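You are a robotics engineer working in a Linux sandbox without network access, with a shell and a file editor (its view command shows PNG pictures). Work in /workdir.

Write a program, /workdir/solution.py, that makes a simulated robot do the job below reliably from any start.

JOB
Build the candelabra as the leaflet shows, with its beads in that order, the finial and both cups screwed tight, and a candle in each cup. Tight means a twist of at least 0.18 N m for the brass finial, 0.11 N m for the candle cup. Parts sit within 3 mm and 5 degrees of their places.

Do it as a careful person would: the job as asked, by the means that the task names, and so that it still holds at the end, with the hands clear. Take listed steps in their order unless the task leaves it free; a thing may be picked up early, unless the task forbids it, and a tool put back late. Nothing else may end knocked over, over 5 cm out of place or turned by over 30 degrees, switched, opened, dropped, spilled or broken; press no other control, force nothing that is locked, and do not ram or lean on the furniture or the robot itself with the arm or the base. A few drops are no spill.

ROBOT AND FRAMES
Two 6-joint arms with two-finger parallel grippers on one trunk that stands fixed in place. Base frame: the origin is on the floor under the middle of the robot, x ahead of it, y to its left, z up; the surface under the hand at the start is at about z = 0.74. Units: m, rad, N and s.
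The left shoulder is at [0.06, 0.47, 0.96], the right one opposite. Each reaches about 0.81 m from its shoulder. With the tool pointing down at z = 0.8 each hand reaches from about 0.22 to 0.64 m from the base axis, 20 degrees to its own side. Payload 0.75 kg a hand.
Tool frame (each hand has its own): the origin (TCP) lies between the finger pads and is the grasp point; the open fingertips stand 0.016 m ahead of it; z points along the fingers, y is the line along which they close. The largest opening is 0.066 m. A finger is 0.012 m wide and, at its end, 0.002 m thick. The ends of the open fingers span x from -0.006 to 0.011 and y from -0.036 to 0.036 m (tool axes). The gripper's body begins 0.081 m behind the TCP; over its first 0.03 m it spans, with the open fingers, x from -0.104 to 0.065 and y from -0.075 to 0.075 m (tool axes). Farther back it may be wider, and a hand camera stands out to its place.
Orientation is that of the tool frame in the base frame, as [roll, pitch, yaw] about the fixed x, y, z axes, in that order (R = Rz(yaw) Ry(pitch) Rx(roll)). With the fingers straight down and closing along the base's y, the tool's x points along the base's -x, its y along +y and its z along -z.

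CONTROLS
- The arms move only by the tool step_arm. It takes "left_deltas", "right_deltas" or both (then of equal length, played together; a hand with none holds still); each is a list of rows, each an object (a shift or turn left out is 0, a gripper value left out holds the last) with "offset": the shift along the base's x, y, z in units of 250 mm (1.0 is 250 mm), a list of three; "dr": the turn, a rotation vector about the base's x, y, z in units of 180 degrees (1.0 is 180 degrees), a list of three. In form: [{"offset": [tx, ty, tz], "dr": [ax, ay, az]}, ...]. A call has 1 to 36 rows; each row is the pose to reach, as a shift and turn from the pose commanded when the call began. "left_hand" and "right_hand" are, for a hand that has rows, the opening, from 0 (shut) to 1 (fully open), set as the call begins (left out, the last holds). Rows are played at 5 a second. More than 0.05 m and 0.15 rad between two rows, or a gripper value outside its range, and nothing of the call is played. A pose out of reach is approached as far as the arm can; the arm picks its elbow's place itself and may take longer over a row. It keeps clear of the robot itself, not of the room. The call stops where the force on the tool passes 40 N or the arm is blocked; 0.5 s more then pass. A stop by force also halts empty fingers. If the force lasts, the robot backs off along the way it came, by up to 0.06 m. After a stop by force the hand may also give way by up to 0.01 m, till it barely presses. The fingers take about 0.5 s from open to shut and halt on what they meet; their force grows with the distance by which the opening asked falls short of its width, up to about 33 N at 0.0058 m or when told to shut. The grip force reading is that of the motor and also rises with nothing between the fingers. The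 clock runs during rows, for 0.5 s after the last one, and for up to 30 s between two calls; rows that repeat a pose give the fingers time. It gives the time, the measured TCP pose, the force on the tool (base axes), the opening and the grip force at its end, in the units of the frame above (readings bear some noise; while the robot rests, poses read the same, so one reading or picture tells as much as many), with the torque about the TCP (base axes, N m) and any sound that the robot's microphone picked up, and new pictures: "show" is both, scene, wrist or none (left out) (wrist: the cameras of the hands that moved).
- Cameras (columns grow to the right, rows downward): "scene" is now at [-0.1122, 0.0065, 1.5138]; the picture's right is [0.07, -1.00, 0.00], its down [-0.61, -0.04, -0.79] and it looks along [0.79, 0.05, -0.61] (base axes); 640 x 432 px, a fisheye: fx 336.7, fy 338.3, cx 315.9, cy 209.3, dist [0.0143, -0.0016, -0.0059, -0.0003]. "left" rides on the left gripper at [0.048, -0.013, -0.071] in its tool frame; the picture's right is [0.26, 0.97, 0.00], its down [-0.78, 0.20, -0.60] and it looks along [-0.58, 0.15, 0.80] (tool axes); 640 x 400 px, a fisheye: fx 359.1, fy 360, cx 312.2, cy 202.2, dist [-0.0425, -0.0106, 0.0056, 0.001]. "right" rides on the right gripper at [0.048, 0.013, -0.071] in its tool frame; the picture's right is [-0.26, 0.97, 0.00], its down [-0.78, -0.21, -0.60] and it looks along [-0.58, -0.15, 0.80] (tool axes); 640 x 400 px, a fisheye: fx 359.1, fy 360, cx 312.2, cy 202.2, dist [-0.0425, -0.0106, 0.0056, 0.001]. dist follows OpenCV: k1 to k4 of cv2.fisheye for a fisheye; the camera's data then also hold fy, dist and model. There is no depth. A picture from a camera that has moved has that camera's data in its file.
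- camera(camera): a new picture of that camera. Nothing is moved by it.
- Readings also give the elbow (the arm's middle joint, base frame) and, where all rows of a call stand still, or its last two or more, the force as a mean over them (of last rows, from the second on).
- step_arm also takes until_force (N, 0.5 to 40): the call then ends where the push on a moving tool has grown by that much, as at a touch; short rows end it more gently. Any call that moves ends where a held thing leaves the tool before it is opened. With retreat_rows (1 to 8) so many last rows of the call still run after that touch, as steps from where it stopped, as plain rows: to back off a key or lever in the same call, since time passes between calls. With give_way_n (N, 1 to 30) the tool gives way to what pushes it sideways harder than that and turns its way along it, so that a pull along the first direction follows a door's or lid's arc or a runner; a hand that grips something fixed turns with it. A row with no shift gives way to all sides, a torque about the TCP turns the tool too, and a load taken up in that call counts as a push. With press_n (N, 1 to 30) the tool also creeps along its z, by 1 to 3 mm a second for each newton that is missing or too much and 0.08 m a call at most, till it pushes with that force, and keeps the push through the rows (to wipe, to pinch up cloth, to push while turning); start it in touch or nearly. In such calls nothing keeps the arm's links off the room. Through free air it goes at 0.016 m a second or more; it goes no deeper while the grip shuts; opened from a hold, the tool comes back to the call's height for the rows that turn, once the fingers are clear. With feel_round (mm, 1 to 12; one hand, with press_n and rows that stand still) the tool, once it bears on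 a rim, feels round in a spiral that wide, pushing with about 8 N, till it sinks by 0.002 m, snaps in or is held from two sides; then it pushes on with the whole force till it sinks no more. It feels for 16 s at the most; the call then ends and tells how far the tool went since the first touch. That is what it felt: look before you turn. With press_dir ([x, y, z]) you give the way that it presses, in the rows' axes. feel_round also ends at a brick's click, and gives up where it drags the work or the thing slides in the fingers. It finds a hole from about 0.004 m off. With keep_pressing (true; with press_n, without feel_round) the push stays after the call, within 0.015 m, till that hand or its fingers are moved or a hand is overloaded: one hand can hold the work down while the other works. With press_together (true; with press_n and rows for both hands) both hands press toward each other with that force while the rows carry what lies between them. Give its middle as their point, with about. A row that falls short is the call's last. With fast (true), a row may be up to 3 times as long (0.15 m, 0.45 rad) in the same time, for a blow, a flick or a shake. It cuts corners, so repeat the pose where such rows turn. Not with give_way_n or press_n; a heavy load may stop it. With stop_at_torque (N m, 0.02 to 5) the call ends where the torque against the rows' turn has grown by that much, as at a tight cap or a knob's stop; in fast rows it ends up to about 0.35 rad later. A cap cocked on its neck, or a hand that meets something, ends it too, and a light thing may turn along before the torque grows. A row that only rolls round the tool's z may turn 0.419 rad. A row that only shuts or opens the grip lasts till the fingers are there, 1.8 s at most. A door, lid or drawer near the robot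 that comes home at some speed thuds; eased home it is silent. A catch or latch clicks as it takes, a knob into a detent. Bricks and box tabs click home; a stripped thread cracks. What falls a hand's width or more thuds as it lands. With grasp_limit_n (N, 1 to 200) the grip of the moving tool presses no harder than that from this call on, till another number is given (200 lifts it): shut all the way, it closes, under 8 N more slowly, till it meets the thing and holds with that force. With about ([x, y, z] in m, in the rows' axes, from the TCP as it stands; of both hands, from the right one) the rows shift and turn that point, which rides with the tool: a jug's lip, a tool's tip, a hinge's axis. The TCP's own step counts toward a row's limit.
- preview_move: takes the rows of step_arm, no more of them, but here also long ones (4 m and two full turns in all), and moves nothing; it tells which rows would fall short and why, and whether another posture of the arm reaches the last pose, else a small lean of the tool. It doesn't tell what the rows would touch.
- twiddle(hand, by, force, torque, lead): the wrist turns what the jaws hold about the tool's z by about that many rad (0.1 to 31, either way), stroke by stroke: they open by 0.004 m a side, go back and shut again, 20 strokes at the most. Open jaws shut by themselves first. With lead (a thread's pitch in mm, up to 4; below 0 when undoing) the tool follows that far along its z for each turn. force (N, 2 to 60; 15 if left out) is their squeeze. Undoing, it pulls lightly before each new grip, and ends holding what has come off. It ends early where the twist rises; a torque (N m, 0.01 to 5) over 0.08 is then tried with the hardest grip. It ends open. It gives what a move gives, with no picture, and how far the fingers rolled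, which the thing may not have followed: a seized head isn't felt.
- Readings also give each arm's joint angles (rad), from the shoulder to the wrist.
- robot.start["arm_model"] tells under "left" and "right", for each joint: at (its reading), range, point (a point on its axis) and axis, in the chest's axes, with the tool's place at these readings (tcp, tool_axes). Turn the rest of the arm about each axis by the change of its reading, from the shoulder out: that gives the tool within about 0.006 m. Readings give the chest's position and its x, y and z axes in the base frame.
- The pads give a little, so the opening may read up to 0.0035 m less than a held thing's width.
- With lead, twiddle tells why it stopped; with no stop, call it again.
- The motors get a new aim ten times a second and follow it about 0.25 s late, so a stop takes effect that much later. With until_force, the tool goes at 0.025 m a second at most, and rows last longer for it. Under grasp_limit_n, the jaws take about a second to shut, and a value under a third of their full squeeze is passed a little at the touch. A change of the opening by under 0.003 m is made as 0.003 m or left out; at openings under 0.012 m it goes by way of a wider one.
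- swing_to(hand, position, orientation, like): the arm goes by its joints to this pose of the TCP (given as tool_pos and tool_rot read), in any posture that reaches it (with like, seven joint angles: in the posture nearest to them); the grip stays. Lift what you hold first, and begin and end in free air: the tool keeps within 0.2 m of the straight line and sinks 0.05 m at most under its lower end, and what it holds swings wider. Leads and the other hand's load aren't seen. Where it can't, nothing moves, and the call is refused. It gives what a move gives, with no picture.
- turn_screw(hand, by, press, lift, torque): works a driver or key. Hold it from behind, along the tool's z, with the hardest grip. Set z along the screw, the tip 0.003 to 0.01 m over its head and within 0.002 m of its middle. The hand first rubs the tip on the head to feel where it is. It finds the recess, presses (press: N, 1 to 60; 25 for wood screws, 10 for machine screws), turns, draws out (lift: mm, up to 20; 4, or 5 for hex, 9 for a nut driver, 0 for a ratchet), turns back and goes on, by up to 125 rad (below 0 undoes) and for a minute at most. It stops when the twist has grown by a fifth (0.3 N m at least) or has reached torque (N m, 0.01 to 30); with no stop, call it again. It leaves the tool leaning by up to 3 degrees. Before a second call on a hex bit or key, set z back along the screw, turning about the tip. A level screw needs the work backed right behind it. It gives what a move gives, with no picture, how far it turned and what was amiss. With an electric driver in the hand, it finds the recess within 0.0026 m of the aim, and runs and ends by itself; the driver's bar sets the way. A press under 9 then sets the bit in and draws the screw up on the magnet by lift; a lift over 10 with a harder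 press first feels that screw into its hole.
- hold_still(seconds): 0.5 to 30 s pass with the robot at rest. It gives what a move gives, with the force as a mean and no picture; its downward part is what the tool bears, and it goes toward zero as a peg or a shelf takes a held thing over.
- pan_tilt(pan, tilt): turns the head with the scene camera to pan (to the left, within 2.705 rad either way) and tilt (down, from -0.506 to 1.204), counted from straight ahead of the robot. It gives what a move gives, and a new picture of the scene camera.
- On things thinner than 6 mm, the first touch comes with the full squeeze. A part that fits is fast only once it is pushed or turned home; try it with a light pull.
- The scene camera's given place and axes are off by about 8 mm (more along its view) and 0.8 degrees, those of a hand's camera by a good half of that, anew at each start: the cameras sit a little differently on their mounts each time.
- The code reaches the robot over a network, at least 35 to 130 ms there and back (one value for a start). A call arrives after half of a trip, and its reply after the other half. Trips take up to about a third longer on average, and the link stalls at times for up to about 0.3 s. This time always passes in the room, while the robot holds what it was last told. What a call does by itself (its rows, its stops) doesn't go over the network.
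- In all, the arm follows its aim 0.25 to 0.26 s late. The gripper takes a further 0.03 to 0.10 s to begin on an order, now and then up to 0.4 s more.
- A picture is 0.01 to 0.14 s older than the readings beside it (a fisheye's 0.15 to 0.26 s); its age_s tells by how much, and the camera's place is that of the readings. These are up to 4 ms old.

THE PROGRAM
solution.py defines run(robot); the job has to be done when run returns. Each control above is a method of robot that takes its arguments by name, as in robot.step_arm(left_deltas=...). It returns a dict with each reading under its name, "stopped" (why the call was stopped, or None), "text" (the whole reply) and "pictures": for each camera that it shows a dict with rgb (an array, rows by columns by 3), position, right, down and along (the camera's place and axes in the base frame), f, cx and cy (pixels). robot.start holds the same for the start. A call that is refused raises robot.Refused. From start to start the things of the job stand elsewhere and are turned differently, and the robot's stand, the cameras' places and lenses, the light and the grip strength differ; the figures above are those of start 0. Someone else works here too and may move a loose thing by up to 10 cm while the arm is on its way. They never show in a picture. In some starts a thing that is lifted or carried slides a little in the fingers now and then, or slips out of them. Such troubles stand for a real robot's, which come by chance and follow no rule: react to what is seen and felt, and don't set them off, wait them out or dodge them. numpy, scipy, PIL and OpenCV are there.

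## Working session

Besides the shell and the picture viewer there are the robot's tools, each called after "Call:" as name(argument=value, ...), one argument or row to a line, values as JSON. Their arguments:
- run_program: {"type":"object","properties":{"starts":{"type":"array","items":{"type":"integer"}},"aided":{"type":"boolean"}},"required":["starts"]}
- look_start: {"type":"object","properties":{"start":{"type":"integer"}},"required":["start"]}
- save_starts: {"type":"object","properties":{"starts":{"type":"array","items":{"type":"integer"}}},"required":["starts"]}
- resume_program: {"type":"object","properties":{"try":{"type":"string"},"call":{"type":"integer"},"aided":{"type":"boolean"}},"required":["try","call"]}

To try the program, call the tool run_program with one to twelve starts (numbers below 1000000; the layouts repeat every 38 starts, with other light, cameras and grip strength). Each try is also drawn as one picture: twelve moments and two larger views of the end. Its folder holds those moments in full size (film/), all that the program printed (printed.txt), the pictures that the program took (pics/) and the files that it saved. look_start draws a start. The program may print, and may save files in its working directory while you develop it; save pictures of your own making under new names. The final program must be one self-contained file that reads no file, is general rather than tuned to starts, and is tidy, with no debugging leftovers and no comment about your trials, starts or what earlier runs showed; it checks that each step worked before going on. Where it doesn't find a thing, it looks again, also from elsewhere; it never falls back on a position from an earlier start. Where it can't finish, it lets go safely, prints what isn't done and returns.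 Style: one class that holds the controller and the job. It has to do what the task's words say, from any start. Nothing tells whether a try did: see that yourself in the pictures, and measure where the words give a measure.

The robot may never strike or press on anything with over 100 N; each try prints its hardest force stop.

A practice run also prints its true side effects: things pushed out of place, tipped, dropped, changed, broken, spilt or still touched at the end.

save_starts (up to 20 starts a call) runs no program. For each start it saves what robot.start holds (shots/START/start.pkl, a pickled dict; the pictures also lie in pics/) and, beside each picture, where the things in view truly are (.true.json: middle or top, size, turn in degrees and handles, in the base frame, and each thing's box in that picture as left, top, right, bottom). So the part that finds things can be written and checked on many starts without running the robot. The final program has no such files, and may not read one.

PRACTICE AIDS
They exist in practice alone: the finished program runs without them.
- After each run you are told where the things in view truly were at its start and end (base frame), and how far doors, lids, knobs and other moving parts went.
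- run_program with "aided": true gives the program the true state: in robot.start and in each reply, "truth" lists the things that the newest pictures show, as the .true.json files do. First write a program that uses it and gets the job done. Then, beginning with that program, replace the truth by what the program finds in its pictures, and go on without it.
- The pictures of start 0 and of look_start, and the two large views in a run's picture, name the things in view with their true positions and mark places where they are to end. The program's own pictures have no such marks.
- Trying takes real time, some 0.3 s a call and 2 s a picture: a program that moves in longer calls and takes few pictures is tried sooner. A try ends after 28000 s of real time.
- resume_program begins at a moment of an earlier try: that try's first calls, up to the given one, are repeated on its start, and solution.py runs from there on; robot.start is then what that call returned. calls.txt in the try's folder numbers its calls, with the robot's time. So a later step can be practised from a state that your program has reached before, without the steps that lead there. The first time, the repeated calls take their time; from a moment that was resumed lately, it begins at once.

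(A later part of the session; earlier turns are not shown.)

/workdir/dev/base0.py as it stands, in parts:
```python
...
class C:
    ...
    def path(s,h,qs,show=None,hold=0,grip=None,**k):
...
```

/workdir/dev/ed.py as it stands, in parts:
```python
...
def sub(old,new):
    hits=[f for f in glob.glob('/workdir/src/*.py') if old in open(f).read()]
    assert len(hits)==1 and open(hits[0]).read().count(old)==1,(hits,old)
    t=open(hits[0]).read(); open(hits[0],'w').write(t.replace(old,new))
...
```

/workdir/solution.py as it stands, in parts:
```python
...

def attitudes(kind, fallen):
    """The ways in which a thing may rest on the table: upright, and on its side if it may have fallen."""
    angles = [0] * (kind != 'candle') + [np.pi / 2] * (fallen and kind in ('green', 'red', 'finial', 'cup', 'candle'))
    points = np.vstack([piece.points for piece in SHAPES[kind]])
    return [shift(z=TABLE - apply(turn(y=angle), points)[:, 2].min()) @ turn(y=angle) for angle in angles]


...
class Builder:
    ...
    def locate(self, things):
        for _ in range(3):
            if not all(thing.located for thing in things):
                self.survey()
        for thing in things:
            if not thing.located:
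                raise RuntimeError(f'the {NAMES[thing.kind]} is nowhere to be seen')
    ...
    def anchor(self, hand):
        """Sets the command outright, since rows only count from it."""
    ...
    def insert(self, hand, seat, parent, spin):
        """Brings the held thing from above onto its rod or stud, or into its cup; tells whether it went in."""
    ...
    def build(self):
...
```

```bash
cd /workdir; cat src/f_search.py src/g_motion.py
```

```text
    # ------------------------------------------------------------ searching

    def seeds(self, view, kind, fallen):
        """Poses that a thing might have, from the patches in a picture that are like its first piece."""
        self.read(view.reply)
        camera, mark = self.pose(view.camera), SHAPES[kind][0]
        radius = max(norm(piece.points - mark.centre, axis=1).max()
                     for piece in SHAPES[kind] if piece.colour == mark.colour)
        for pixels, attitude in itertools.product(patches(view, mark.colour), attitudes(kind, fallen)):
            centre = apply(attitude, mark.centre)
            points = on_level(view, camera, pixels, centre[2])
            x, y, _ = middle = points.mean(0)
            size = np.sqrt(2 * pixels.var(0).sum()) / view.focal[0] * norm(middle - camera[:3, 3])
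            if not (0.15 < x < 0.95 and abs(y) < 0.75 and 0.35 < size / radius < 1.4):
                continue
            if kind == 'leaflet':
                headings = [-np.pi / 2]
            elif kind in ('arm', 'block', 'rest') or attitude[2, 0] < -0.5:
                count = {'arm': 1, 'block': 1, 'candle': 2, 'rest': 4}.get(kind, 8)
                headings = bearing(np.linalg.eigh(np.cov(points.T))[1][:, 2]) + np.arange(count) * 2 * np.pi / count
            else:
                headings = [bearing(self.pose(self.foot)[:3, 0])]
            for heading in headings:
                yield shift(x, y) @ turn(z=heading) @ shift(*-centre[:2]) @ attitude

    def evidence(self, views, thing):
        """Tracks a thing and its family through these pictures, and gives how much they speak for its pose."""
        score = 0
        for view in views:
            self.read(view.reply)
            shares = [share for member in self.family(thing) if (share := self.track(view, member)) is not None]
            score += np.mean(shares) - 0.42 if shares else 0
            if score < -0.6:
                break
        return score

    def discover(self, views, thing, fallen):
        """Gives a thing the pose for which the pictures speak most, if there is a good one."""
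        state, covariance, tried, fits = self.state, self.covariance, [], []
        heart, propped = np.append(thing.pieces[0].centre, 0)[None], thing.kind == 'arm'
        for view in views:
            self.state = state.copy()
            for pose in list(self.seeds(view, thing.kind, fallen)):
                key = np.r_[pose[:3, 3], 0.03 * pose[:3, 0], 0.03 * pose[:3, 2]]
                if any(norm(key - other) < 0.008 for other in tried) or self.clearance(placed(pose[None], heart)) < 0:
                    continue
                tried.append(key)
                self.state, self.covariance = state.copy(), covariance.copy()
                self.attach(thing, None, pose, doubt(20, 6 * propped, 0.06 * propped, 0.2))
                self.set_located(thing, True)
                score = self.evidence([view] + [other for other in views if other is not view], thing)
                self.set_located(thing, False)
                if score > 0.3 and self.clearance(placed(self.pose(thing)[None], heart)) > 3 * MM:
                    fits.append((score, pose, self.state, self.covariance))
        self.state, self.covariance = state, covariance
        if fits:
            _, thing.base, self.state, self.covariance = max(fits, key=lambda fit: fit[0])
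            self.set_located(thing, True)

    def overview(self):
        """The head's view of the table. The hands leave it high up, since things may have been moved."""
        for hand in self.hands:
            if self.position(hand)[2] < 0.98:
                self.rise(hand, 1.0 - self.position(hand)[2], 0.025)
            self.park(hand)
        picture = self.call('pan_tilt', pan=0, tilt=0.8)['pictures']['scene']
        self.head.base = camera_pose(picture)
        return make_view(picture, self.head, self.reply)

    def close_views(self):
        """Pictures of the whole table from both hands, each time from other places."""
        views, change = [], np.sin(2.1 * self.surveys)
        for hand in self.hands:
            side = np.sign(SHOULDERS[hand.name][1])
            for x, y, z, heading, pitch in LOOKOUTS:
                goal = (shift(x, side * (y + 0.05 * abs(change)), z) @ turn(z=side * heading + 0.5 * change)
                        @ turn(y=-pitch) @ DOWN)
                if not hand.held and self.clearance(self.arm_balls(hand, goal[None], OPEN_GRIPPER)) > 0.025:
                    self.travel(hand, goal, opening=WIDEST)
                    views.append(self.photograph(hand))
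            self.park(hand)
        return views

    def search(self, views, things, suspect=None):
        """Checks those of the things that stand on the table, and the suspect, and finds those that are gone."""
        latest = self.reply
        for thing in things:
            if thing.located and (thing.parent is None or thing is suspect) and self.evidence(views, thing) < 0:
                self.lose(thing)
        for thing in things:
            if thing.parent is None and not thing.located:
                self.discover(views, thing, self.surveys > 0)
        self.read(latest)

    def survey(self, suspect=None):
        """Looks over the whole table; the foot is sought first, so that the hands keep clear of what is on it."""
        views = [self.overview()]
        if self.surveys:
            self.search(views, [self.foot])
        self.search(views + self.close_views(), self.stock, suspect)
        self.surveys += 1

    def lose(self, thing):
        thing.parent = thing.seat = None
        self.set_located(thing, False)

    def locate(self, things):
        for _ in range(3):
            if not all(thing.located for thing in things):
                self.survey()
        for thing in things:
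            if not thing.located:
                raise RuntimeError(f'the {NAMES[thing.kind]} is nowhere to be seen')
    # ------------------------------------------------------------ moving

    def call(self, control, **arguments):
        return self.read(getattr(self.robot, control)(**arguments))

    def joints_for(self, hand, pose):
        """The joint readings at which the tool truly has this pose."""
        angles = solve_joints(inv(self.pose(hand.parent)) @ pose)
        return angles - self.joint_errors(hand, gravity(angles))

    def anchor(self, hand):
        """Sets the command outright, since rows only count from it."""
        hand.command = hand.angles + lead(hand.angles, 0)
        hand.way = np.zeros(6)
        pose = hand.parent.base @ chain(hand.command)[-1]
        with contextlib.suppress(self.robot.Refused):
            self.call('swing_to', hand=hand.name, position=pose[:3, 3].tolist(),
                      orientation=Rotation.from_matrix(pose[:3, :3]).as_euler('xyz').tolist(),
                      like=list(self.reply[hand.name + '_joint angles']))
            hand.anchored = True

    def play(self, hand, commands, rest=0, opening=None, **options):
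        """Sends commanded joint angles as rows, and tells whether all were played in full."""
        if opening is not None:
            options[hand.name + '_hand'] = min(opening / WIDEST, 1.0)
        poses = [chain(hand.command)[-1]]
        steps = [hand.command]
        for command in commands:
            move = untwist(inv(poses[-1]) @ chain(command)[-1])
            count = 1 + int(max(norm(move[:3]) / 0.044, norm(move[3:]) / 0.135))
            steps += list(np.linspace(steps[-1], command, count + 1)[1:])
            poses += [chain(step)[-1] for step in steps[-count:]]
        steps, poses = steps + steps[-1:] * rest, poses + poses[-1:] * rest
        for first in range(0, len(poses) - 1, 36):
            start = poses[first]
            rows = [{'offset': ((pose - start)[:3, 3] / 0.25).tolist(),
                     'dr': (untwist(pose @ inv(start))[3:] / np.pi).tolist()} for pose in poses[first + 1:first + 37]]
            hand.command = steps[first + len(rows)]
            if not self.send(hand, rows, **options):
                return False
        return True

    def send(self, hand, rows, **options):
        """Tells whether rows were played in full; if not, the robot has set the command to about where it is."""
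        reply = self.call('step_arm', **{hand.name + '_deltas': rows}, **options)
        if reply['stopped'] or 'out of reach' in reply['text']:
            hand.command, hand.way, hand.anchored = hand.angles + lead(hand.angles, 0), np.zeros(6), False
            return False
        return True

    def follow(self, hand, path, **options):
        """Moves through these joint readings, allowing for sag and friction."""
        last, commands = hand.angles, []
        extra = np.clip(hand.command - last - lead(last, hand.way), -0.012, 0.012)
        for angles in path:
            moves = abs(angles - last) > 0.0006
            way = np.where(moves, np.sign(angles - last), hand.way)
            extra = extra * (way == hand.way) * np.exp(-abs(angles - last) / 0.15)
            hand.way, last = way, np.where(moves, angles, last)
            commands.append(angles + lead(angles, way) + extra)
        return self.play(hand, commands, **options)

    def move(self, hand, goal, pace=0.012, **options):
        """Moves the tool along a straight line, by `pace` a row."""
        start = self.pose(hand)
        step = untwist(inv(start) @ goal)
        count = 1 + int(max(norm(step[:3]) / pace, norm(step[3:]) / 0.08))
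        return self.follow(hand, [self.joints_for(hand, start @ twist(step * (k + 1) / count)) for k in range(count)],
                           **options)

    def rise(self, hand, height, pace=0.012, **options):
        return self.move(hand, shift(z=height) @ self.pose(hand), pace, **options)

    def nudge(self, hand, step, rows=1, **options):
        """Shifts the command without turning it, which the arm follows most smoothly."""
        start = chain(hand.command)[-1]
        return self.play(hand, [solve_joints(shift(*np.multiply(step, (k + 1) / rows)) @ start) for k in range(rows)],
                         **options)

    def roll(self, hand, angle, pace=0.41, sink=0.0, **options):
        """Turns the tool about its own axis while it sinks, and tells whether it got all the way."""
        start = chain(hand.command)[-1]
        rows = [{'offset': [0, 0, -sink * share ** 0.5 / 0.25], 'dr': (start[:3, 2] * angle * share / np.pi).tolist()}
                for share in np.linspace(0, 1, 2 + int(abs(angle) / pace))[1:].tolist()]
        hand.command = solve_joints(shift(z=-sink) @ start @ turn(z=angle))
        return self.send(hand, rows, **options)

    def push(self, hand):
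        """The upward force on the tool, with some newtons of friction in it."""
        return self.reply[hand.name + '_wrist_force'][2]

    def guide(self, hand, body, mouth, depth, tolerance):
        """Eases the hand, or what it holds, down a funnel to the point `mouth` and `depth` past it.

        It ends early where the hand bears on something.
        """
        kick = np.zeros(2)
        for count in range(60):
            miss, height = (mouth - self.position(body))[:2], (self.position(body) - mouth)[2]
            centred = norm(miss) < tolerance * (1 + count / 25) + 0.3 * max(height - 2 * MM, 0)
            if (height < -depth and (centred or depth > 0)) or self.push(hand) > 6 + 6 * (height > 4 * MM):
                return
            free = max(height - 3 * MM, min(-height - 8 * MM, height + depth - 3 * MM), 0)
            down = 1.2 * MM + 0.4 * free if centred or height < -MM else -0.6 * MM * (height < 2 * MM)
            last, kick = kick, np.clip(miss, -0.7 * MM, 0.7 * MM)
            if not self.nudge(hand, np.append(0.45 * miss + kick - last, -down * (height > -depth))):
                return

    def shut(self, hand):
        self.play(hand, [], rest=3, opening=0)

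    def open(self, hand, opening):
        """Takes the push off the arm and opens the fingers."""
        hand.way = np.zeros(6)
        self.play(hand, [hand.angles + lead(hand.angles, 0)])
        self.play(hand, [], rest=2, opening=opening)

    def travel(self, hand, goal, **options):
        """Goes to a pose through the air, high enough to clear whatever lies on the way."""
        if not hand.anchored:
            self.anchor(hand)
        shoulder = self.pose(hand.parent)
        ends = [solve_joints(inv(shoulder) @ pose) for pose in (self.pose(hand), goal)]
        count = 2 + int(norm((ends[1] - ends[0]) * (0.6, 0.4, 0.3, 0.2, 0.2, 0.15)) / 0.02)
        poses = np.array([shoulder @ chain(angles)[-1] for angles in np.linspace(*ends, count)])
        poses[:, 2, 3] = np.linspace(poses[0, 2, 3], poses[-1, 2, 3], count)
        balls = gripper_balls(hand.gap if hand.held else WIDEST)
        if hand.held:
            load = inv(self.pose(hand)) @ self.pose(hand.held)
            balls = np.vstack([balls, *placed(load[None], bounding_balls(hand.held))])
        balls, lifts = self.arm_balls(hand, poses, balls), np.arange(0, 0.3, 0.015)
        room = np.array([np.minimum(self.clearance(balls + (0, 0, lift, 0), hand.held),
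                                    self.platform_room(balls + (0, 0, lift, 0))) for lift in lifts])
        needed = ((room < np.minimum(0.025, room.max(0))) * (lifts[:, None] + 0.015)).max(0)
        needed[[0, -1]] = 0
        heights = maximum_filter1d(poses[:, 2, 3] + needed, 3)
        if needed.any():
            poses[:, 2, 3] = np.minimum(np.maximum.accumulate(heights), np.maximum.accumulate(heights[::-1])[::-1])
        corners = [self.pose(hand), *poses, goal]
        steps = [untwist(inv(a) @ b) for a, b in zip(corners, corners[1:])]
        length = np.cumsum([0] + [max(norm(s[:3]) / 0.035, norm(s[3:]) / 0.12) + 1e-6 for s in steps])
        marks = np.interp(np.linspace(0, length[-1], 2 + int(length[-1]))[1:-1], length, np.arange(len(length)))
        path = [corners[int(mark)] @ twist(steps[int(mark)] * (mark % 1)) for mark in marks] + [goal]
        return self.follow(hand, [self.joints_for(hand, pose) for pose in path], **options)

    def park(self, hand):
        side = np.sign(SHOULDERS[hand.name][1])
        goal = shift(0.3, 0.56 * side, 1.05) @ turn(z=0.36 * side) @ DOWN
        if norm(self.position(hand) - goal[:3, 3]) > 0.05:
            self.travel(hand, goal)
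```

```bash
cd /workdir; cat src/h_planning.py
```

```text
    # ------------------------------------------------------------ planning

    def distance(self, thing, points, horizon):
        """How far each point is from a thing at the least; infinite for some beyond the horizon."""
        local = apply(inv(self.pose(thing)), points)
        distance = np.full(local.shape[:-1], np.inf)
        for piece in thing.pieces:
            near = np.square(local - piece.centre).sum(-1) < (piece.radius + horizon) ** 2
            if piece.faces is not None and near.any():
                outside = (local[near] @ piece.faces[:, :3].T + piece.faces[:, 3]).max(1)
                distance[near] = np.minimum(distance[near], outside)
        return distance

    def clearance(self, balls, ignored=None):
        """For each row of balls: their least distance from all things, up to 3 cm."""
        gaps = [(self.distance(thing, balls[..., :3], balls[..., 3] + 0.03) - balls[..., 3]).min(1)
                for thing in self.things if thing is not ignored]
        return np.min(gaps + [np.full(len(balls), 0.03)], axis=0)

    @staticmethod
    def platform_room(balls):
        beyond = np.maximum(balls[..., ::2] - (PLATFORM_FRONT, PLATFORM_TOP), 0)
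        return (norm(beyond, axis=2) - balls[..., 3]).min(1)

    def arm_balls(self, hand, poses, balls):
        """The tool's balls at each pose, and those of the forearm."""
        shoulder = self.pose(hand.parent)
        wrists = np.array([shoulder @ chain(solve_joints(pose)[:3])[-1] for pose in inv(shoulder) @ poses])
        forearm = np.array([(0, 0, -back, 0.035) for back in np.linspace(0.05, FOREARM, 6)])
        return np.hstack([placed(poses, balls), placed(wrists, forearm)])

    def strain(self, hand, pose):
        """How awkward a tool pose is for an arm: 0 at ease, infinite out of reach."""
        angles = solve_joints(inv(self.pose(hand.parent)) @ pose) - self.state[hand.block]
        _, _, elbow, forearm, wrist, roll = angles
        if not (0.62 < elbow < 2.8 and abs(forearm) < 1.5 and 0.25 < wrist < 2.1 and abs(roll) < 2.7):
            return np.inf
        cost = 2 * ramp(elbow, 1.0, 0.62) ** 2 + ramp(wrist, 0.7, 0.3) ** 2 + 0.4 * abs(forearm) + 0.2 * abs(roll)
        if pose[0, 3] < PLATFORM_FRONT + 0.15:
            room = self.platform_room(placed((hand.parent.base @ chain(angles)[-1])[None], OPEN_GRIPPER))[0]
            cost += 3 * ramp(room, 0.025, 0) ** 2 if room > 0 else np.inf
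        return cost

    def costs(self, hand, thing, poses, lift):
        """How hard it is to have the hand on a thing at each of these poses, and to come from `lift` above."""
        cost = np.array([max(self.strain(hand, pose), self.strain(hand, shift(z=lift) @ pose)) for pose in poses])
        for bad in self.bad_grips:
            cost += 2 * (norm((poses - bad)[:, :3, 3], axis=1) < 0.02) * (poses[:, :3, 0] @ bad[:3, 0] > 0.8)
        within = np.isfinite(cost)
        if within.any():
            balls = self.arm_balls(hand, poses[within], gripper_balls(GRIPS[thing.kind].opening))
            tips, body = self.clearance(balls[:, :6], thing), balls[:, 6:]
            room = np.min([self.clearance(body + (0, 0, z, 0), thing) for z in (0, lift / 2, lift)], axis=0)
            room = np.minimum(room, (balls[:, 18:, 2] - balls[:, 18:, 3]).min(1) - TABLE)
            cost[within] += np.where(room > MM, 3 * ramp(room, 0.015, 0) ** 2 + 2 * ramp(tips, 4 * MM, -2 * MM), np.inf)
        return cost

    def ways(self, hand, thing, place, lift, pitches=PITCHES):
        """The best (cost, spin) for each pitch at which the hand can hold the thing at a place."""
        best, angles = {}, spins(thing.kind, place)
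        for pitch in pitches:
            if norm((place[:3, 3] - SHOULDERS[hand.name])[:2]) < 0.62 + HAND_LENGTH * (abs(pitch) + tilt(place)):
                poses = np.array([place @ turn(z=angle) for angle in angles]) @ inv(hold(thing.kind, pitch))
                cost = self.costs(hand, thing, poses, lift) + 0.6 * abs(pitch)
                cost += abs(np.sin(angles - angles[0])) * (1.5 if thing.kind == 'arm' else 6 * (tilt(place) > 1))
                if np.isfinite(cost.min()):
                    best[pitch] = cost.min(), angles[cost.argmin()]
        return best

    def aim(self, hand, place, lift):
        """The turn about a place's axis with which the held thing is brought there most easily, if there is one."""
        count = 2 if hand.held.kind == 'arm' else 48
        turns = np.array([turn(z=2 * np.pi * k / count) for k in range(count)])
        cost = self.costs(hand, hand.held, self.carry(hand, place @ turns), lift)
        return turns[cost.argmin()] if np.isfinite(cost.min()) else None

    def inland(self, points):
        """How far each point is inside the area that the things stood on, which is surely table."""
        return -(points[..., :2] @ self.table[:, :2].T + self.table[:, 2]).max(-1)

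    def free_spots(self, thing, reserved=(), lying=False):
        """Poses on the table for a thing with room for the fingers, away from reserved points."""
        spots = np.array([shift(x, y) @ turn(z=step * np.pi / 4) @ attitude
                          for attitude in [shift(z=TABLE)] + attitudes(thing.kind, True)[-1:] * lying
                          for step in range(8 if tilt(attitude) > 1 else 4 if thing is self.arm else 1)
                          for x in np.arange(0.25, 0.6, 0.03) for y in np.arange(-0.42, 0.43, 0.03)])
        balls = placed(spots, bounding_balls(thing))
        apart = norm(balls[:, :, None, :2] - np.reshape(reserved, (-1, 3))[:, :2], axis=3).min((1, 2), initial=1)
        return spots[(self.clearance(balls, thing) > 0.022) & (apart > 0.115) & (self.inland(balls).min(1) > 0.02)]

    def route(self, thing, target, reserved=()):
        """The best next move of a thing toward a target: (cost, hand, pitch, spin, spot on the way or None).

        With reserved points, the thing is to wait at a spot away from these. A thing that has fallen over is
        stood up, or else first laid where that can be done.
        """
        place = self.pose(thing)
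        lying, gentle = bool(tilt(place) > 1), [pitch for pitch in PITCHES if abs(pitch) <= GRIPS[thing.kind].steepest]
        picks = [(hand, self.ways(hand, thing, place, 0.05, LYING_PITCHES if lying else PITCHES)) for hand in self.hands]
        ends = [(hand, self.ways(hand, thing, target, 0.025, gentle)) for hand in self.hands]
        moves = [(np.inf, None, None, None, None)]
        moves += [(pick[pitch][0] + end[pitch][0], hand, pitch, pick[pitch][1], None)
                  for (hand, pick), (_, end) in zip(picks, ends) for pitch in pick if pitch in end and not len(reserved)]
        for spot in self.free_spots(thing, reserved, lying) if cheapest(moves)[0] > 3 else []:
            if tilt(spot) > 1:
                rest = [np.inf] + [40 + cost for hand in self.hands
                                   for cost, _ in self.ways(hand, thing, spot, 0.05, [0.8]).values()]
            else:
                rest = [20 + 30 * norm((spot - target)[:2, 3])]
                rest += [cost + end[pitch][0] for hand, end in ends
                         for pitch, (cost, _) in self.ways(hand, thing, spot, 0.05, end).items()]
            onward = min(rest) + (6 if thing.kind == 'candle' else 2.5) + norm((spot - place)[:2, 3])
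            if onward < cheapest(moves)[0]:
                moves += [(pick[pitch][0] + cost + onward, hand, pitch, pick[pitch][1], spot) for hand, pick in picks
                          for pitch, (cost, _) in self.ways(hand, thing, spot, 0.05, pick).items()]
        return cheapest(moves)

    def choose_site(self, sites):
        """The pose of the foot, its x along the candelabra's arm, that makes the rest of the job easiest."""
        start, yaws = self.position(self.foot), np.arange(18) * np.pi / 18
        sites = np.c_[sites, np.full(len(sites), TABLE)]
        path = start + np.linspace(0, 1, 10)[:, None] * (sites - start)[:, None] + (0, 0, 0.008)
        span = sites[:, None, None] + np.array([apply(turn(z=yaw), SPAN) for yaw in yaws])
        shoulders = np.array(list(SHOULDERS.values()))[:, :2]
        reach = norm(span[..., None, :2] - shoulders, axis=-1)
        nearest, slide = reach.min(-1)[..., ::2], norm(sites - start, axis=1)[:, None]
        cost = (2 * ramp(nearest, 0.46, 0.55) ** 2 + 500 * np.maximum(nearest - 0.55, 0)).sum(-1)
        cost += 0.5 * (slide > 0.005) + 8 * slide + 20 * ramp(span[..., 0].min(-1), 0.26, 0.2) ** 2
        for thing in self.things:
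            if thing in self.family(self.foot):
                continue
            crossed = (self.distance(thing, path, 0.08).min(1)[:, None] < 0.075) & (slide > 0.005)
            if thing.kind in GRIPS:
                length = 0.575 + HAND_LENGTH * np.sin(GRIPS[thing.kind].steepest)
                at_hand = norm(self.position(thing)[:2] - shoulders, axis=1) < length
                needed = reach.max(2) if thing.kind in ('dish', 'cup', 'candle') else reach[:, :, 2]
                cost += (1.5 if thing.kind == 'candle' else 0.5) * ~(at_hand & (needed < length - 0.04)).any(-1)
            if thing.kind in GRIPS and thing.parent is None:
                covered = norm((span - self.position(thing))[..., :2], axis=-1).min(-1) < 0.105
                cost += (2.0 if thing is self.arm else 0.7) * (crossed | covered & (thing.kind in AFTER_ARM))
            else:
                room = np.min([self.distance(thing, span + (0, 0, z), 0.15) for z in (0.09, 0.25)], axis=(0, 3))
                cost += 100 * crossed + 10 * ramp(room, 0.14, 0.07) ** 2
        # Screwing the finial on may turn the whole candelabra clockwise.
        cost = sum(np.roll(cost, steps, axis=1) for steps in range(5))
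        site, yaw = np.unravel_index(cost.argmin(), cost.shape)
        return shift(*sites[site]) @ turn(z=yaws[yaw])
```

```bash
cd /workdir; cat src/i_handling.py src/j_job.py src/z_run.py; cat dev/mk.sh dev/odd.sh dev/ed.py
```

```text
    # ------------------------------------------------------------ handling

    @staticmethod
    def missing(thing):
        """Whether the last picture should have shown a thing, but did not."""
        return thing.found is not None and thing.found < 0.33

    def holding(self, hand):
        """Tells whether the held thing is still in the fingers, and counts it as lost if it is not."""
        if hand.held and hand.gap < 0.6 * GRIPS[hand.held.kind].width:
            self.lose(hand.held)
            hand.held = None
            self.rise(hand, 0.05)
        return hand.held is not None

    def carry(self, hand, place):
        """The tool pose that brings the held thing to a place."""
        return place @ inv(self.pose(hand.held)) @ self.pose(hand)

    def grasp(self, hand, thing, pitch, spin):
        """Shuts the fingers on a thing, and tells whether they met it."""
        part = GRIPS[thing.kind]

        def goal(height):
            return shift(z=height) @ self.pose(thing) @ turn(z=spin) @ inv(hold(thing.kind, pitch))

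        for other in self.hands:
            if other is not hand:
                self.park(other)
        self.travel(hand, goal(0.12 if thing in self.family(self.foot) else 0.065), opening=part.opening)
        self.look(hand)
        if not self.missing(thing):
            self.move(hand, goal(0.024))
            self.look(hand)
        if not self.missing(thing):
            self.guide(hand, hand, goal(MM)[:3, 3], 0, (0.7 if thing.kind in TIGHT else 1.0) * MM)
            self.shut(hand)
            if abs(hand.gap - part.width) < 3.5 * MM:
                return True
            self.open(hand, part.opening)
            self.bad_grips.append(goal(0))
        self.move(hand, goal(0.12))
        self.survey(thing)
        return False

    def pick(self, hand, thing, pitch, spin):
        """Grips a thing and lifts it, and tells whether it is in the hand."""
        if self.grasp(hand, thing, pitch, spin):
            held, height = inv(self.pose(hand)) @ self.pose(thing), GRIPS[thing.kind].height
            held[1, 3] -= apply(held, (0, 0, height))[1]
            self.attach(thing, hand, self.pose(hand) @ held, doubt(1, 1, 0.03, 0.03), height)
            hand.held = thing
            self.rise(hand, 0.045, 0.008)
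        if self.holding(hand):
            self.look(hand)
        return self.holding(hand)

    def let_go(self, hand, parent, pose, deviations):
        thing, hand.held = hand.held, None
        self.open(hand, GRIPS[thing.kind].opening)
        self.attach(thing, parent, pose, deviations)

    def put_down(self, hand, spot=None):
        """Sets the held thing on the table, at this spot or else at the nearest free one."""
        thing, wanted = hand.held, [spot] * (spot is not None)
        for _ in range(3):
            spots = wanted + sorted(self.free_spots(thing), key=lambda free: norm(free[:3, 3] - self.position(thing)))
            place = next((free @ spin for free in spots if (spin := self.aim(hand, free, 0.045)) is not None), None)
            if place is None:
                break
            self.travel(hand, self.carry(hand, shift(z=0.045) @ place))
            if self.holding(hand):
                self.look(hand)
                self.move(hand, self.carry(hand, shift(z=0.04) @ place))
                self.guide(hand, thing, place[:3, 3], 3 * MM, 4 * MM)
            if not self.holding(hand):
                return
            if self.position(thing)[2] < place[2, 3] + 6 * MM:
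                place[:2, 3] = self.position(thing)[:2]
                self.let_go(hand, None, place, doubt(3, 0, 0, 0.05))
                self.rise(hand, 0.06)
                return
            wanted = []
            self.survey()
        raise RuntimeError(f'there is no room to put the {NAMES[thing.kind]} down')

    def slide(self, site):
        """Pulls the foot over the table by its rod, or a bead on that, since it is too heavy to lift."""
        foot, way = self.foot, shift(*site[:2, 3] - self.position(self.foot)[:2])
        handle = next((thing for thing in self.family(foot) if thing.kind == 'green'), foot)
        grips = [(cost + self.strain(hand, way @ self.pose(handle) @ turn(z=spin) @ inv(hold(handle.kind, pitch))),
                  hand, pitch, spin) for hand in self.hands
                 for pitch, (cost, spin) in self.ways(hand, handle, self.pose(handle), 0.09).items()]
        cost, hand, pitch, spin = cheapest(grips + [(np.inf, None, None, None)])
        if np.isinf(cost):
            raise RuntimeError('the foot is out of reach')
        if not self.grasp(hand, handle, pitch, spin):
            return
        offset = self.position(foot) - self.position(hand)
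        for _ in range(30):
            miss = (site[:3, 3] - offset - self.position(hand))[:2]
            step = np.append(miss * min(1, 0.025 / norm(miss)), (self.push(hand) + 3) / 2000)
            if norm(miss) < 5 * MM or not self.nudge(hand, step, 4):
                break
        moved = (self.position(hand) + offset - self.position(foot))[:2]
        self.attach(foot, None, shift(*moved) @ self.pose(foot), doubt(6, 0, 0, 0.05))
        self.open(hand, GRIPS[handle.kind].opening)
        self.rise(hand, 0.11)
        self.look(hand)

    def insert(self, hand, seat, parent, spin):
        """Brings the held thing from above onto its rod or stud, or into its cup; tells whether it went in."""
        thing = hand.held

        def mouth(height):
            return self.pose(parent) @ seat.place @ shift(z=seat.depth + height) @ spin

        # The first look is from a little aside, where the held thing does not hide its seat.
        self.travel(hand, self.carry(hand, mouth(0.035)) @ shift(-GRIPS[thing.kind].width / 2, 0, -5 * MM))
        for attempt in range(8):
            if not self.holding(hand):
                return False
            self.look(hand)
            if (attempt > 1 and self.missing(thing)) or self.missing(parent) or self.crooked(hand):
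                return False
            self.move(hand, self.carry(hand, mouth(0.02)), 0.006)
            self.guide(hand, thing, mouth(9 * MM)[:3, 3], 0, 3 * MM)
            self.look(hand)
            depths = np.arange(0, seat.depth + 3 * MM, MM)
            poses = self.carry(hand, np.array([mouth(-depth) for depth in depths]))
            room = self.clearance(placed(poses, gripper_balls(hand.gap)[26:]), thing)
            depth = depths[np.minimum.accumulate(room) > 7 * MM].max(initial=12 * MM)
            aside = apply(turn(z=2.4 * attempt), (0.9 * MM * np.sqrt(max(attempt - 1, 0)), 0, 0))
            self.guide(hand, thing, mouth(0)[:3, 3] + aside, depth, 0.6 * MM)
            sunk = mouth(0)[2, 3] - self.position(thing)[2]
            self.loosen(self.foot, doubt(0.7, 0, 0, 0.01))
            if hand.gap > 0.6 * GRIPS[thing.kind].width and sunk > (2.6 if thing.kind in TIGHT else 8) * MM:
                return True
            self.rise(hand, 0.03)
        return False

    def crooked(self, hand):
        """Whether a part that has to be screwed sits too far off the tool's axis."""
        held = inv(self.pose(hand)) @ self.pose(hand.held)
        return hand.held.kind in TIGHT and (norm(held[:2, 3]) > 3 * MM or norm(held[:2, 2]) > 0.09)

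    def regrip(self, hand, thing, roll):
        """With open fingers round a part on its thread: rolls back, centres on the part and shuts on it."""
        part = GRIPS[thing.kind]
        self.loosen(self.foot, doubt(1, 0, 0, 0.04))
        self.loosen(thing, doubt(0, 0.8, 0))
        self.roll(hand, roll - hand.command[5])
        self.look(hand)
        goal = apply(self.pose(thing), (0, 0, part.height + part.depth))
        if self.position(hand)[2] < goal[2] - 3 * MM:
            self.rise(hand, goal[2] - self.position(hand)[2])
        self.guide(hand, hand, goal, 0, 0.8 * MM)
        self.shut(hand)
        return abs(hand.gap - part.width) < 3 * MM

    def screw(self, hand, seat, parent):
        """Runs the held part down its thread stroke by stroke, and tells whether it ends seated and tight.

        The hand sinks by more than the thread does, which keeps the foot from being lifted and spun.
        """
        thing, start = hand.held, self.pose(parent) @ seat.place @ shift(z=seat.depth - 5 * MM)
        free, torques = self.roll(hand, ROLL_LIMIT - hand.command[5], stop_at_torque=0.07), []
        self.let_go(hand, parent, start, doubt(0.3, 1.5, 0.005))
        for _ in range(22):
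            if not self.regrip(hand, thing, -ROLL_LIMIT * free):
                free = True
            elif free:
                pace = 0.16 if self.off_seat(thing, seat) < 3 * MM else 0.41
                free = self.roll(hand, ROLL_LIMIT - hand.command[5], pace, 2.5 * MM, stop_at_torque=0.07)
            elif (torque := self.tighten(hand, TIGHT[thing.kind])) < 0.09:
                free = True
            elif self.off_seat(thing, seat) < 2.5 * MM:
                torques.append(torque)
            else:
                free = self.roll(hand, -2.5)
            self.open(hand, GRIPS[thing.kind].opening)
            if len(torques) == 3 or max(torques, default=0) >= TIGHT[thing.kind] + SPARE_TORQUE:
                break
        return max(torques, default=0) >= TIGHT[thing.kind]

    def tighten(self, hand, needed):
        """Twists a gripped, snug part in small steps until the torque is safely enough; gives what it reached."""
        reached = last = 0
        for _ in range(9):
            self.roll(hand, 0.36 * needed, sink=0.3 * MM)
            torque = self.reply[hand.name + '_torque'][2] - ROLL_FRICTION
            reached, last = max(reached, (last + torque) / 2), torque
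            if reached >= needed + SPARE_TORQUE:
                break
        return reached

    def off_seat(self, thing, seat):
        return norm(self.position(thing) - (self.pose(thing.parent) @ seat.place)[:3, 3])

    def mount(self, hand, seat, parent, heading):
        """Puts the held thing on its seat, and tells whether it is seen to sit there."""
        thing = hand.held
        spin = self.aim(hand, self.pose(parent) @ seat.place @ shift(z=seat.depth) @ heading, 0.02)
        if spin is None or not self.insert(hand, seat, parent, heading @ spin):
            if self.missing(parent):
                self.survey()
            if self.holding(hand):
                self.put_down(hand)
            return False
        if thing.kind in TIGHT:
            tight = self.screw(hand, seat, parent)
            self.rise(hand, 0.05)
            if tight:
                return True
        else:
            top = (self.pose(parent) @ seat.place)[2, 3] + seat.depth
            self.let_go(hand, parent, self.pose(parent) @ seat.place @ heading @ spin, doubt(1, 2, 0.015, 0.05))
            self.rise(hand, max(top + 0.045 - self.position(hand)[2], 0.065 if thing.kind == 'candle' else 0.04))
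        self.look(hand)
        if self.missing(thing):
            self.survey(thing)
        if thing.parent is parent and thing.kind in TIGHT:
            raise RuntimeError(f'the {NAMES[thing.kind]} does not come tight')
        return thing.parent is parent

    # ------------------------------------------------------------ the job

    def target(self, seat, site):
        """Where a part meets its seat if the foot has this pose, or the arm where that is on."""
        if seat.parent == 'arm':
            site = self.pose(self.arm) if self.arm.parent is self.foot else site @ SEATS[3].place
        return site @ seat.place @ shift(z=seat.depth)

    def clear_away(self, site, reserved, in_the_way):
        """Stands the loose parts for which `in_the_way` holds off the reserved points, handy for their turn."""
        for _ in range(12):
            thing = next((thing for thing in self.things if thing.kind in GRIPS and thing.parent is None
                          and thing is not self.foot and in_the_way(thing)), None)
            if thing is None:
                return
            seat = next(seat for seat in SEATS if seat.kind == thing.kind)
            _, hand, pitch, spin, spot = self.route(thing, self.target(seat, site), reserved)
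            if hand is None:
                break
            if self.pick(hand, thing, pitch, spin):
                self.put_down(hand, spot)
            self.locate([thing])
        raise RuntimeError('a part cannot be moved out of the way')

    def set_up(self):
        """Gets the foot to a site where a hand can stand upright over the rod and both studs."""
        grid = np.mgrid[0.29:0.56:0.015, -0.33:0.34:0.015].reshape(2, -1).T
        for _ in range(6):
            self.locate([self.foot])
            start = self.position(self.foot)
            if norm(self.site - start) < 0.02 + 0.02 * (len(self.family(self.foot)) > 1):
                return
            site = self.choose_site(np.vstack([start[:2], grid[self.inland(grid) > 0.06]]))
            self.site = site[:3, 3]
            if norm(self.site - start) > 0.005:
                path = np.linspace(start, self.site, 10) + (0, 0, 0.008)
                self.clear_away(site, np.vstack([path, apply(site, SPAN)]),
                                lambda thing: self.distance(thing, path, 0.08).min() < 0.075)
                if norm(self.position(self.foot) - start) < 0.015:
                    self.slide(site)
        raise RuntimeError('the foot cannot be brought within reach')

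    def fill(self, seats):
        """Mounts a part on one of these like seats."""
        parent = self.all_of(seats[0].parent)[0]
        for _ in range(10):
            loose = [thing for thing in self.all_of(seats[0].kind) if thing.parent is not parent]
            self.set_up()
            self.locate(loose)
            if self.arm.parent is self.foot:
                site = shift(z=-SEATS[3].place[2, 3]) @ self.pose(self.arm)
            else:
                site = self.choose_site(self.position(self.foot)[None, :2])
            if seats[0].kind == 'arm':
                span = apply(site, SPAN)
                self.clear_away(site, span, lambda thing: thing.kind in AFTER_ARM
                                and norm(self.position(thing) - span, axis=1).min() < 0.1)
            _, hand, pitch, spin, spot, thing, seat = cheapest(
                self.route(thing, self.target(seat, site)) + (thing, seat) for thing in loose for seat in seats)
            if hand is None:
                raise RuntimeError(f'the {NAMES[thing.kind]} is out of reach')
            if not self.pick(hand, thing, pitch, spin):
                continue
            if spot is not None:
                self.put_down(hand, spot)
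            elif self.mount(hand, seat, parent, turn(z=bearing(site[:3, 0]) - bearing(self.pose(parent)[:3, 0]))):
                thing.seat = seat
                return
        raise RuntimeError(f'the {NAMES[seats[0].kind]} does not go on')

    def open_seats(self):
        return [seat for seat in SEATS if not any(thing.seat is seat for thing in self.stock)]

    def inspect(self):
        """A last look, with the hands clear, at the candles, since they sit loosely."""
        for candle in self.all_of('candle'):
            candle.found = self.track(self.overview(), candle)
            if self.missing(candle):
                self.survey(candle)

    def build(self):
        self.locate([thing for thing in self.stock if thing.kind in GRIPS])
        outlines = [apply(self.pose(thing), piece.points) for thing in self.things for piece in thing.pieces]
        self.table = ConvexHull(np.vstack(outlines)[:, :2]).equations
        while seats := self.open_seats():
            self.fill([seat for seat in seats if seat.kind == seats[0].kind])
            if not self.open_seats():
                self.inspect()

    def give_up(self, reason):
        """Puts down what is held, takes the hands away and says what is left."""
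        for hand in self.hands:
            with contextlib.suppress(RuntimeError, self.robot.Refused):
                if self.holding(hand):
                    self.put_down(hand)
            with contextlib.suppress(self.robot.Refused):
                self.open(hand, min(hand.gap + 16 * MM, WIDEST))
                self.rise(hand, 0.06)
                self.park(hand)
        print(f'Not finished: {reason}. Still to mount:', ', '.join(NAMES[seat.kind] for seat in self.open_seats()))


def run(robot):
    builder = Builder(robot)
    try:
        builder.build()
    except (RuntimeError, robot.Refused) as reason:
        builder.give_up(reason)
#!/bin/bash
# usage: mk.sh [snapfile] < job
cd /workdir; cat src/[a-x]_*.py dev/exp_head.py - > solution.py
if [ -n "$1" ]; then python -c "
import zlib,base64
print('RESUME=True\nimport zlib,base64\nSNAP=zlib.decompress(base64.b64decode(%r))'%base64.b64encode(zlib.compress(open('$1','rb').read())))" >> solution.py; else echo RESUME=False >> solution.py; fi
python -c "import solution"
#!/bin/bash
for d in /workdir/runs/$1_start*; do echo "-- ${d##*_} $(tail -1 $d/steps.txt | cut -c6-) $(grep ' tight' $d/steps.txt | grep -v Runtime | awk '{printf "%s ",$3; g=$NF} END{print "grip",g}')"; grep -E 'FAIL|PUTBACK|REFUSED|#|SURVEY|Error' $d/steps.txt | grep -v -E 'SURVEY None [0-9]+s missing \[\] \[\]|raise ' | cut -c1-${3:-200} | head -${2:-8}; done
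import glob
def sub(old,new):
    hits=[f for f in glob.glob('/workdir/src/*.py') if old in open(f).read()]
    assert len(hits)==1 and open(hits[0]).read().count(old)==1,(hits,old)
    t=open(hits[0]).read(); open(hits[0],'w').write(t.replace(old,new))
def method(name,new):
    import re
    for f in glob.glob('/workdir/src/*.py'):
        t=open(f).read(); m=re.search(r'^    def %s\(.*?(?=^\n    (def|@|#)|\Z)'%name,t,re.S|re.M)
        if m: open(f,'w').write(t[:m.start()]+new.lstrip('\n')+t[m.end():]); return
    assert 0,name
```

```bash
cd /workdir; python - <<'E'
import sys; sys.path.insert(0,'dev')
from ed import *
sub("""    def build(self):
        self.locate(""","""    def build(self):
        for hand in self.hands:
            self.anchor(hand)
        self.locate(""")
sub("""}



def attitudes""","""}


def attitudes""")
E
cat > dev/final.sh <<'E'
#!/bin/bash
cd /workdir; cat src/[a-j]_*.py src/z_run.py > solution.py; python -c "import solution"; awk 'length>120{print FILENAME": "FNR": "length}' src/*.py; wc -l solution.py
E
chmod +x dev/final.sh; dev/final.sh; cat dev/exp_head.py; cat dev/brief.sh; cat dev/lie.py; cat dev/off.py
```

```text
src/e_filter.py: 147: 123
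src/h_planning.py: 100: 121
src/h_planning.py: 104: 121
1467 solution.py

import pickle,time,traceback
np.set_printoptions(precision=1,suppress=True,linewidth=200)
NAME={'candelabra foot':'foot','blue clay bead':'blue','cream clay bead':'cream','green clay bead':'green','red clay bead':'red','candelabra arm':'arm','drip dish':'dish','beeswax candle':'candle','brass finial':'finial','candle cup':'cup','candle block':'block','arm rest':'rest'}
LOG=[]; LINES=[]; T0=time.time()
def say(s,*a): LINES.append(f"{getattr(s,'n',0):4d} "+' '.join(str(round(float(x),2)) if isinstance(x,(float,np.floating)) else str(x) for x in a))
class X(Builder):
    n=0; snaps=0
    def call(s,control,**k):
        s.n+=1
        try: r=Builder.call(s,control,**k)
        except s.robot.Refused as e: say(s,'REFUSED',control,str(e)[:150]); raise
        r['call']=(control,k); LOG.append(r); r['n']=s.n; r['tag']=[f.name for f in traceback.extract_stack()][-8:-1]
        ex=[l for l in r['text'].split('\n') if not l.startswith(('time_s','left_','right_','chest','head pan','left joints allow','right joints allow','stops so far')) and 'torque grew' not in l]
        if ex: say(s,'  #',str(ex)[:260],r['tag'][-4:-1])
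        return r
    def snap(s):
        d={k:v for k,v in vars(s).items() if k not in('robot','reply')}; pickle.dump(d,open(f'snap_{s.n}.pkl','wb'))
    def true(s,t):
        r=next((r for r in LOG[::-1] if r['pictures']),{})
        c=[a for a in r.get('truth',[]) if NAME.get(a['name'])==t.kind]
        if c:
            a=min(c,key=lambda a:norm(a['centre'][:2]-s.position(t)[:2])); return f"T({a['centre'][0]*1e3:.0f},{a['centre'][1]*1e3:.0f},{a['foot_top_z'][0]*1e3:.0f} y{a['yaw']:.0f} t{a['tilt']})"
        return ''
    def photograph(s,hand):
        v=Builder.photograph(s,hand); s.keep(); return v
    def keep(s): s.reply['snap']=pickle.dumps({k:v for k,v in vars(s).items() if k not in('robot','reply')})
    def look(s,hand): Builder.look(s,hand); s.reply['pre']=s.reply['snap']; s.keep()
    def survey(s,suspect=None):
        t=time.time(); was={a.number:s.position(a) for a in s.things}; Builder.survey(s,suspect)
        say(s,'SURVEY',suspect and suspect.kind,f'{time.time()-t:.0f}s','missing',[a.kind for a in s.stock if not a.located],[(a.kind,(s.position(a)*1e3).round().tolist(),round(tilt(s.pose(a))*57.3)) for a in s.things if was and norm(was.get(a.number,0)-s.position(a))>.012])
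    def inspect(s): Builder.inspect(s); say(s,'inspect',*[c.found for c in s.all_of('candle')])
    def fill(s,seats):
        s.snap(); say(s,'==',seats[0].kind,f"t={s.reply['time_s']:.0f} real={time.time()-T0:.0f} cpu={time.process_time():.0f}"); return Builder.fill(s,seats)
    def holdstr(s,h):
        H=inv(s.pose(h))@s.pose(h.held); return f"{apply(H,(0,0,GRIPS[h.held.kind].height))*1e3} {np.degrees(np.arcsin(H[:2,2]))}"
    def pick(s,h,t,p,spin):
        n=s.n; at=s.position(t)*1e3; ok=Builder.pick(s,h,t,p,spin)
        say(s,'pick' if ok else 'PICKFAIL',t.kind,h.name,p,at,'calls',s.n-n,'gap',h.gap*1e3,'found',t.found,ok and s.holdstr(h),'roll',h.angles[5]); return ok
    def put_down(s,h,spot=None):
        t=h.held; Builder.put_down(s,h,spot); say(s,'put' if spot is not None else 'PUTBACK',t.kind,s.position(t)*1e3)
    def slide(s,site):
        a=s.position(s.foot)*1e3; Builder.slide(s,site); say(s,'slid',a,site[:3,3]*1e3,round(bearing(site[:3,0])*57.3),s.position(s.foot)*1e3,s.foot.found,s.true(s.foot))
    def guide(s,h,b,mouth,depth,tol):
        n=s.n; Builder.guide(s,h,b,mouth,depth,tol)
        if depth>.004: say(s,'  in',(s.position(b)-mouth)*1e3,'of',depth*1e3,'calls',s.n-n,'F',s.push(h),'found',b.found,s.foot.found,s.arm.found,s.holdstr(h))
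    def regrip(s,h,t,roll):
        n=s.n; ok=Builder.regrip(s,h,t,roll); x=f" {(s.position(t)[2]-TABLE)*1e3:.1f}/{s.n-n}/{t.found or 0:.1f}"+('' if ok else ' REGRIPFAIL')+('' if roll else ' '+s.true(t)+s.true(s.foot))
        if 'regrip' in LINES[-1]: LINES[-1]+=x
        else: say(s,'  regrip',x)
        return ok
    def tighten(s,h,t):
        n=len(LOG); r=Builder.tighten(s,h,t); q=[a for a in LOG[n:] if True]
        say(s,'  tight',r,' '.join(f"{a[h.name+'_torque'][2]*100:.0f}" for a in q),'grip',q[0][h.name+'_finger_force']); return r
    def mount(s,h,seat,parent,heading):
        t=h.held; ok=Builder.mount(s,h,seat,parent,heading)
        say(s,'mounted' if ok else 'MOUNTFAIL',t.kind,'found',t.found,ok and (s.position(t)-(s.pose(parent)@seat.place)[:3,3])*1e3,s.true(t),s.true(s.foot) if t.kind in TIGHT else ''); return ok
def run(robot):
    s=X.__new__(X)
    if RESUME: vars(s).update(pickle.loads(SNAP)); s.robot=robot; s.read(robot.start)
    else: s.__init__(robot); robot.start['n']=0; robot.start['tag']=[]; LOG.append(robot.start)
    for t in s.stock: t.seat=t.seat and next(q for q in SEATS if q.kind==t.kind and (q.place==t.seat.place).all())
    try: job(s,robot)
    except Exception: say(s,traceback.format_exc()); print(LINES[-1][-80:])
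    finally:
        say(s,f'END real={time.time()-T0:.0f} cpu={time.process_time():.0f}'); open('steps.txt','w').write('\n'.join(LINES)+'\n'); pickle.dump(LOG,open('log.pkl','wb'))
#!/bin/bash
# compact story of a run
grep -E ' (pick|PICKFAIL|put|PUTBACK|DROP|SURVEY|MOUNTFAIL|mounted|slid|REFUSED) |#|tight' /workdir/runs/$1/steps.txt | grep -v '^    [a-z]' | awk '{ if($2=="pick") printf "%s:%s%s ",$3,substr($4,1,1),substr($5,1,4); else if($2=="put") printf "> "; else if($2=="mounted") printf "OK%s\n",$1; else if($2=="tight") printf "T%s ",$3; else if($2=="DROP") printf "DROP "; else if($2=="PICKFAIL") {g=$0; sub(/.*gap/,"gap",g); sub(/False.*/,"",g); printf "%s-PICKFAIL:%s%s(%s) ",$1,substr($4,1,1),substr($5,1,4),g} else {g=$0; gsub(/\.0|missing \[\] |SURVEY|None|stopped in row|the commanded pose is now the measured one|\047/,"",g); gsub(/  +/," ",g); printf "{%s} ",substr(g,1,110)} }'; echo
exec(open('/workdir/dev/plan.py').read().split('for st in map')[0])
import re
rng=np.random.default_rng(int(sys.argv[1]))
J=[(d,int(m[1]),m[2]) for d in glob.glob('/workdir/runs/026_*') for m in re.finditer(r'(\d+) == (green|red|finial|cup|candle) ',open(d+'/steps.txt').read())]
for i in rng.permutation(len(J))[:int(sys.argv[2])]:
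    d,n,k=J[i]; b=load(f'{d}/snap_{n}.pkl'); b.__class__=D; b.out=[]; b.bad_grips=[]; b.site=b.position(b.foot); t0=time.time()
    loose=[t for t in b.all_of(k) if t.parent is not b.arm]; t=loose[0]
    for o in loose[1:]: o.kind='other'
    while 1:
        p=b.position(t)+(b.position(b.foot)-b.position(t))*rng.uniform(0,.5)+rng.normal(0,.03,3); P=shift(*p[:2])@turn(z=rng.uniform(0,6.3))@attitudes(k,True)[-1]
        if b.clearance(placed(P[None],bounding_balls(t)),t)>0 and p[0]>.22: break
    b.attach(t,None,P,np.zeros(6))
    try: b.fill([s for s in b.__dict__['open_seats'] if s.kind==k])
    except RuntimeError as e: b.out.append('FAIL '+str(e))
    print(f'{time.time()-t0:.0f}s',p[:2].round(2).tolist(),round(bearing(P[:3,2])*57.3),f'df{norm(p[:2]-b.site[:2]):.2f}',k,re.sub(r'\w+:|\([^)]*\)|\[[^\]]*\]','',' '.join(b.out)),flush=True)
# offline helpers
import pickle,sys,time,glob
exec(''.join(open(f).read() for f in sorted(glob.glob('/workdir/src/[a-x]_*.py'))))
np.set_printoptions(precision=1,suppress=True,linewidth=200)
NAME={'candelabra foot':'foot','blue clay bead':'blue','cream clay bead':'cream','green clay bead':'green','red clay bead':'red','candelabra arm':'arm','drip dish':'dish','beeswax candle':'candle','brass finial':'finial','candle cup':'cup','candle block':'block'}
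def draw(b,view,z=2,things=None,flip=True):
    im=cv2.resize(np.clip(view.rgb[...,::-1]*185,0,255).astype(np.uint8),None,fx=z,fy=z,interpolation=cv2.INTER_CUBIC)
    for t in things or b.things+(view.camera.parent.fingers if view.camera.parent else []):
        l=b.expected_outline(view,t)
        if l is None: continue
        e,w,hid=edges(view,l,3)
        for p,ee,ww in zip(l.pixels,e,w):
            cv2.circle(im,tuple((((p+.5)*z-.5)*8).round().astype(int)),6,(255,0,255) if ww>.3 and abs(ee)<1 else (255,255,0),-1,cv2.LINE_AA,3)
    return np.ascontiguousarray(im[::-1,::-1]) if view.camera.parent and flip else im
def montage(ims,cols,name='a'):
    h=max(i.shape[0] for i in ims); w=max(i.shape[1] for i in ims)
    ims=[np.pad(i,((0,h-i.shape[0]),(0,w-i.shape[1]),(0,0))) for i in ims]
    while len(ims)%cols: ims.append(ims[0]*0)
    cv2.imwrite(f'/workdir/view/{name}.png',np.vstack([np.hstack(ims[i:i+cols]) for i in range(0,len(ims),cols)]))
def load(path):
    b=Builder.__new__(Builder); vars(b).update(pickle.load(open(path,'rb'))); return b
def snapped(r):
    b=Builder.__new__(Builder); vars(b).update(pickle.loads(r['snap'])); return b
def shown(r,z=1):
    b=snapped(r); (c,p),=r['pictures'].items(); cam=b.head if c=='scene' else [h for h in b.hands if h.name==c][0].camera
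    im=draw(b,make_view(p,cam),z); cv2.putText(im,f"{r['n']} {c[0]} {r.get('tag',[''])[-4:-3]}",(5,20),0,.6,(0,0,255),2); return im
```

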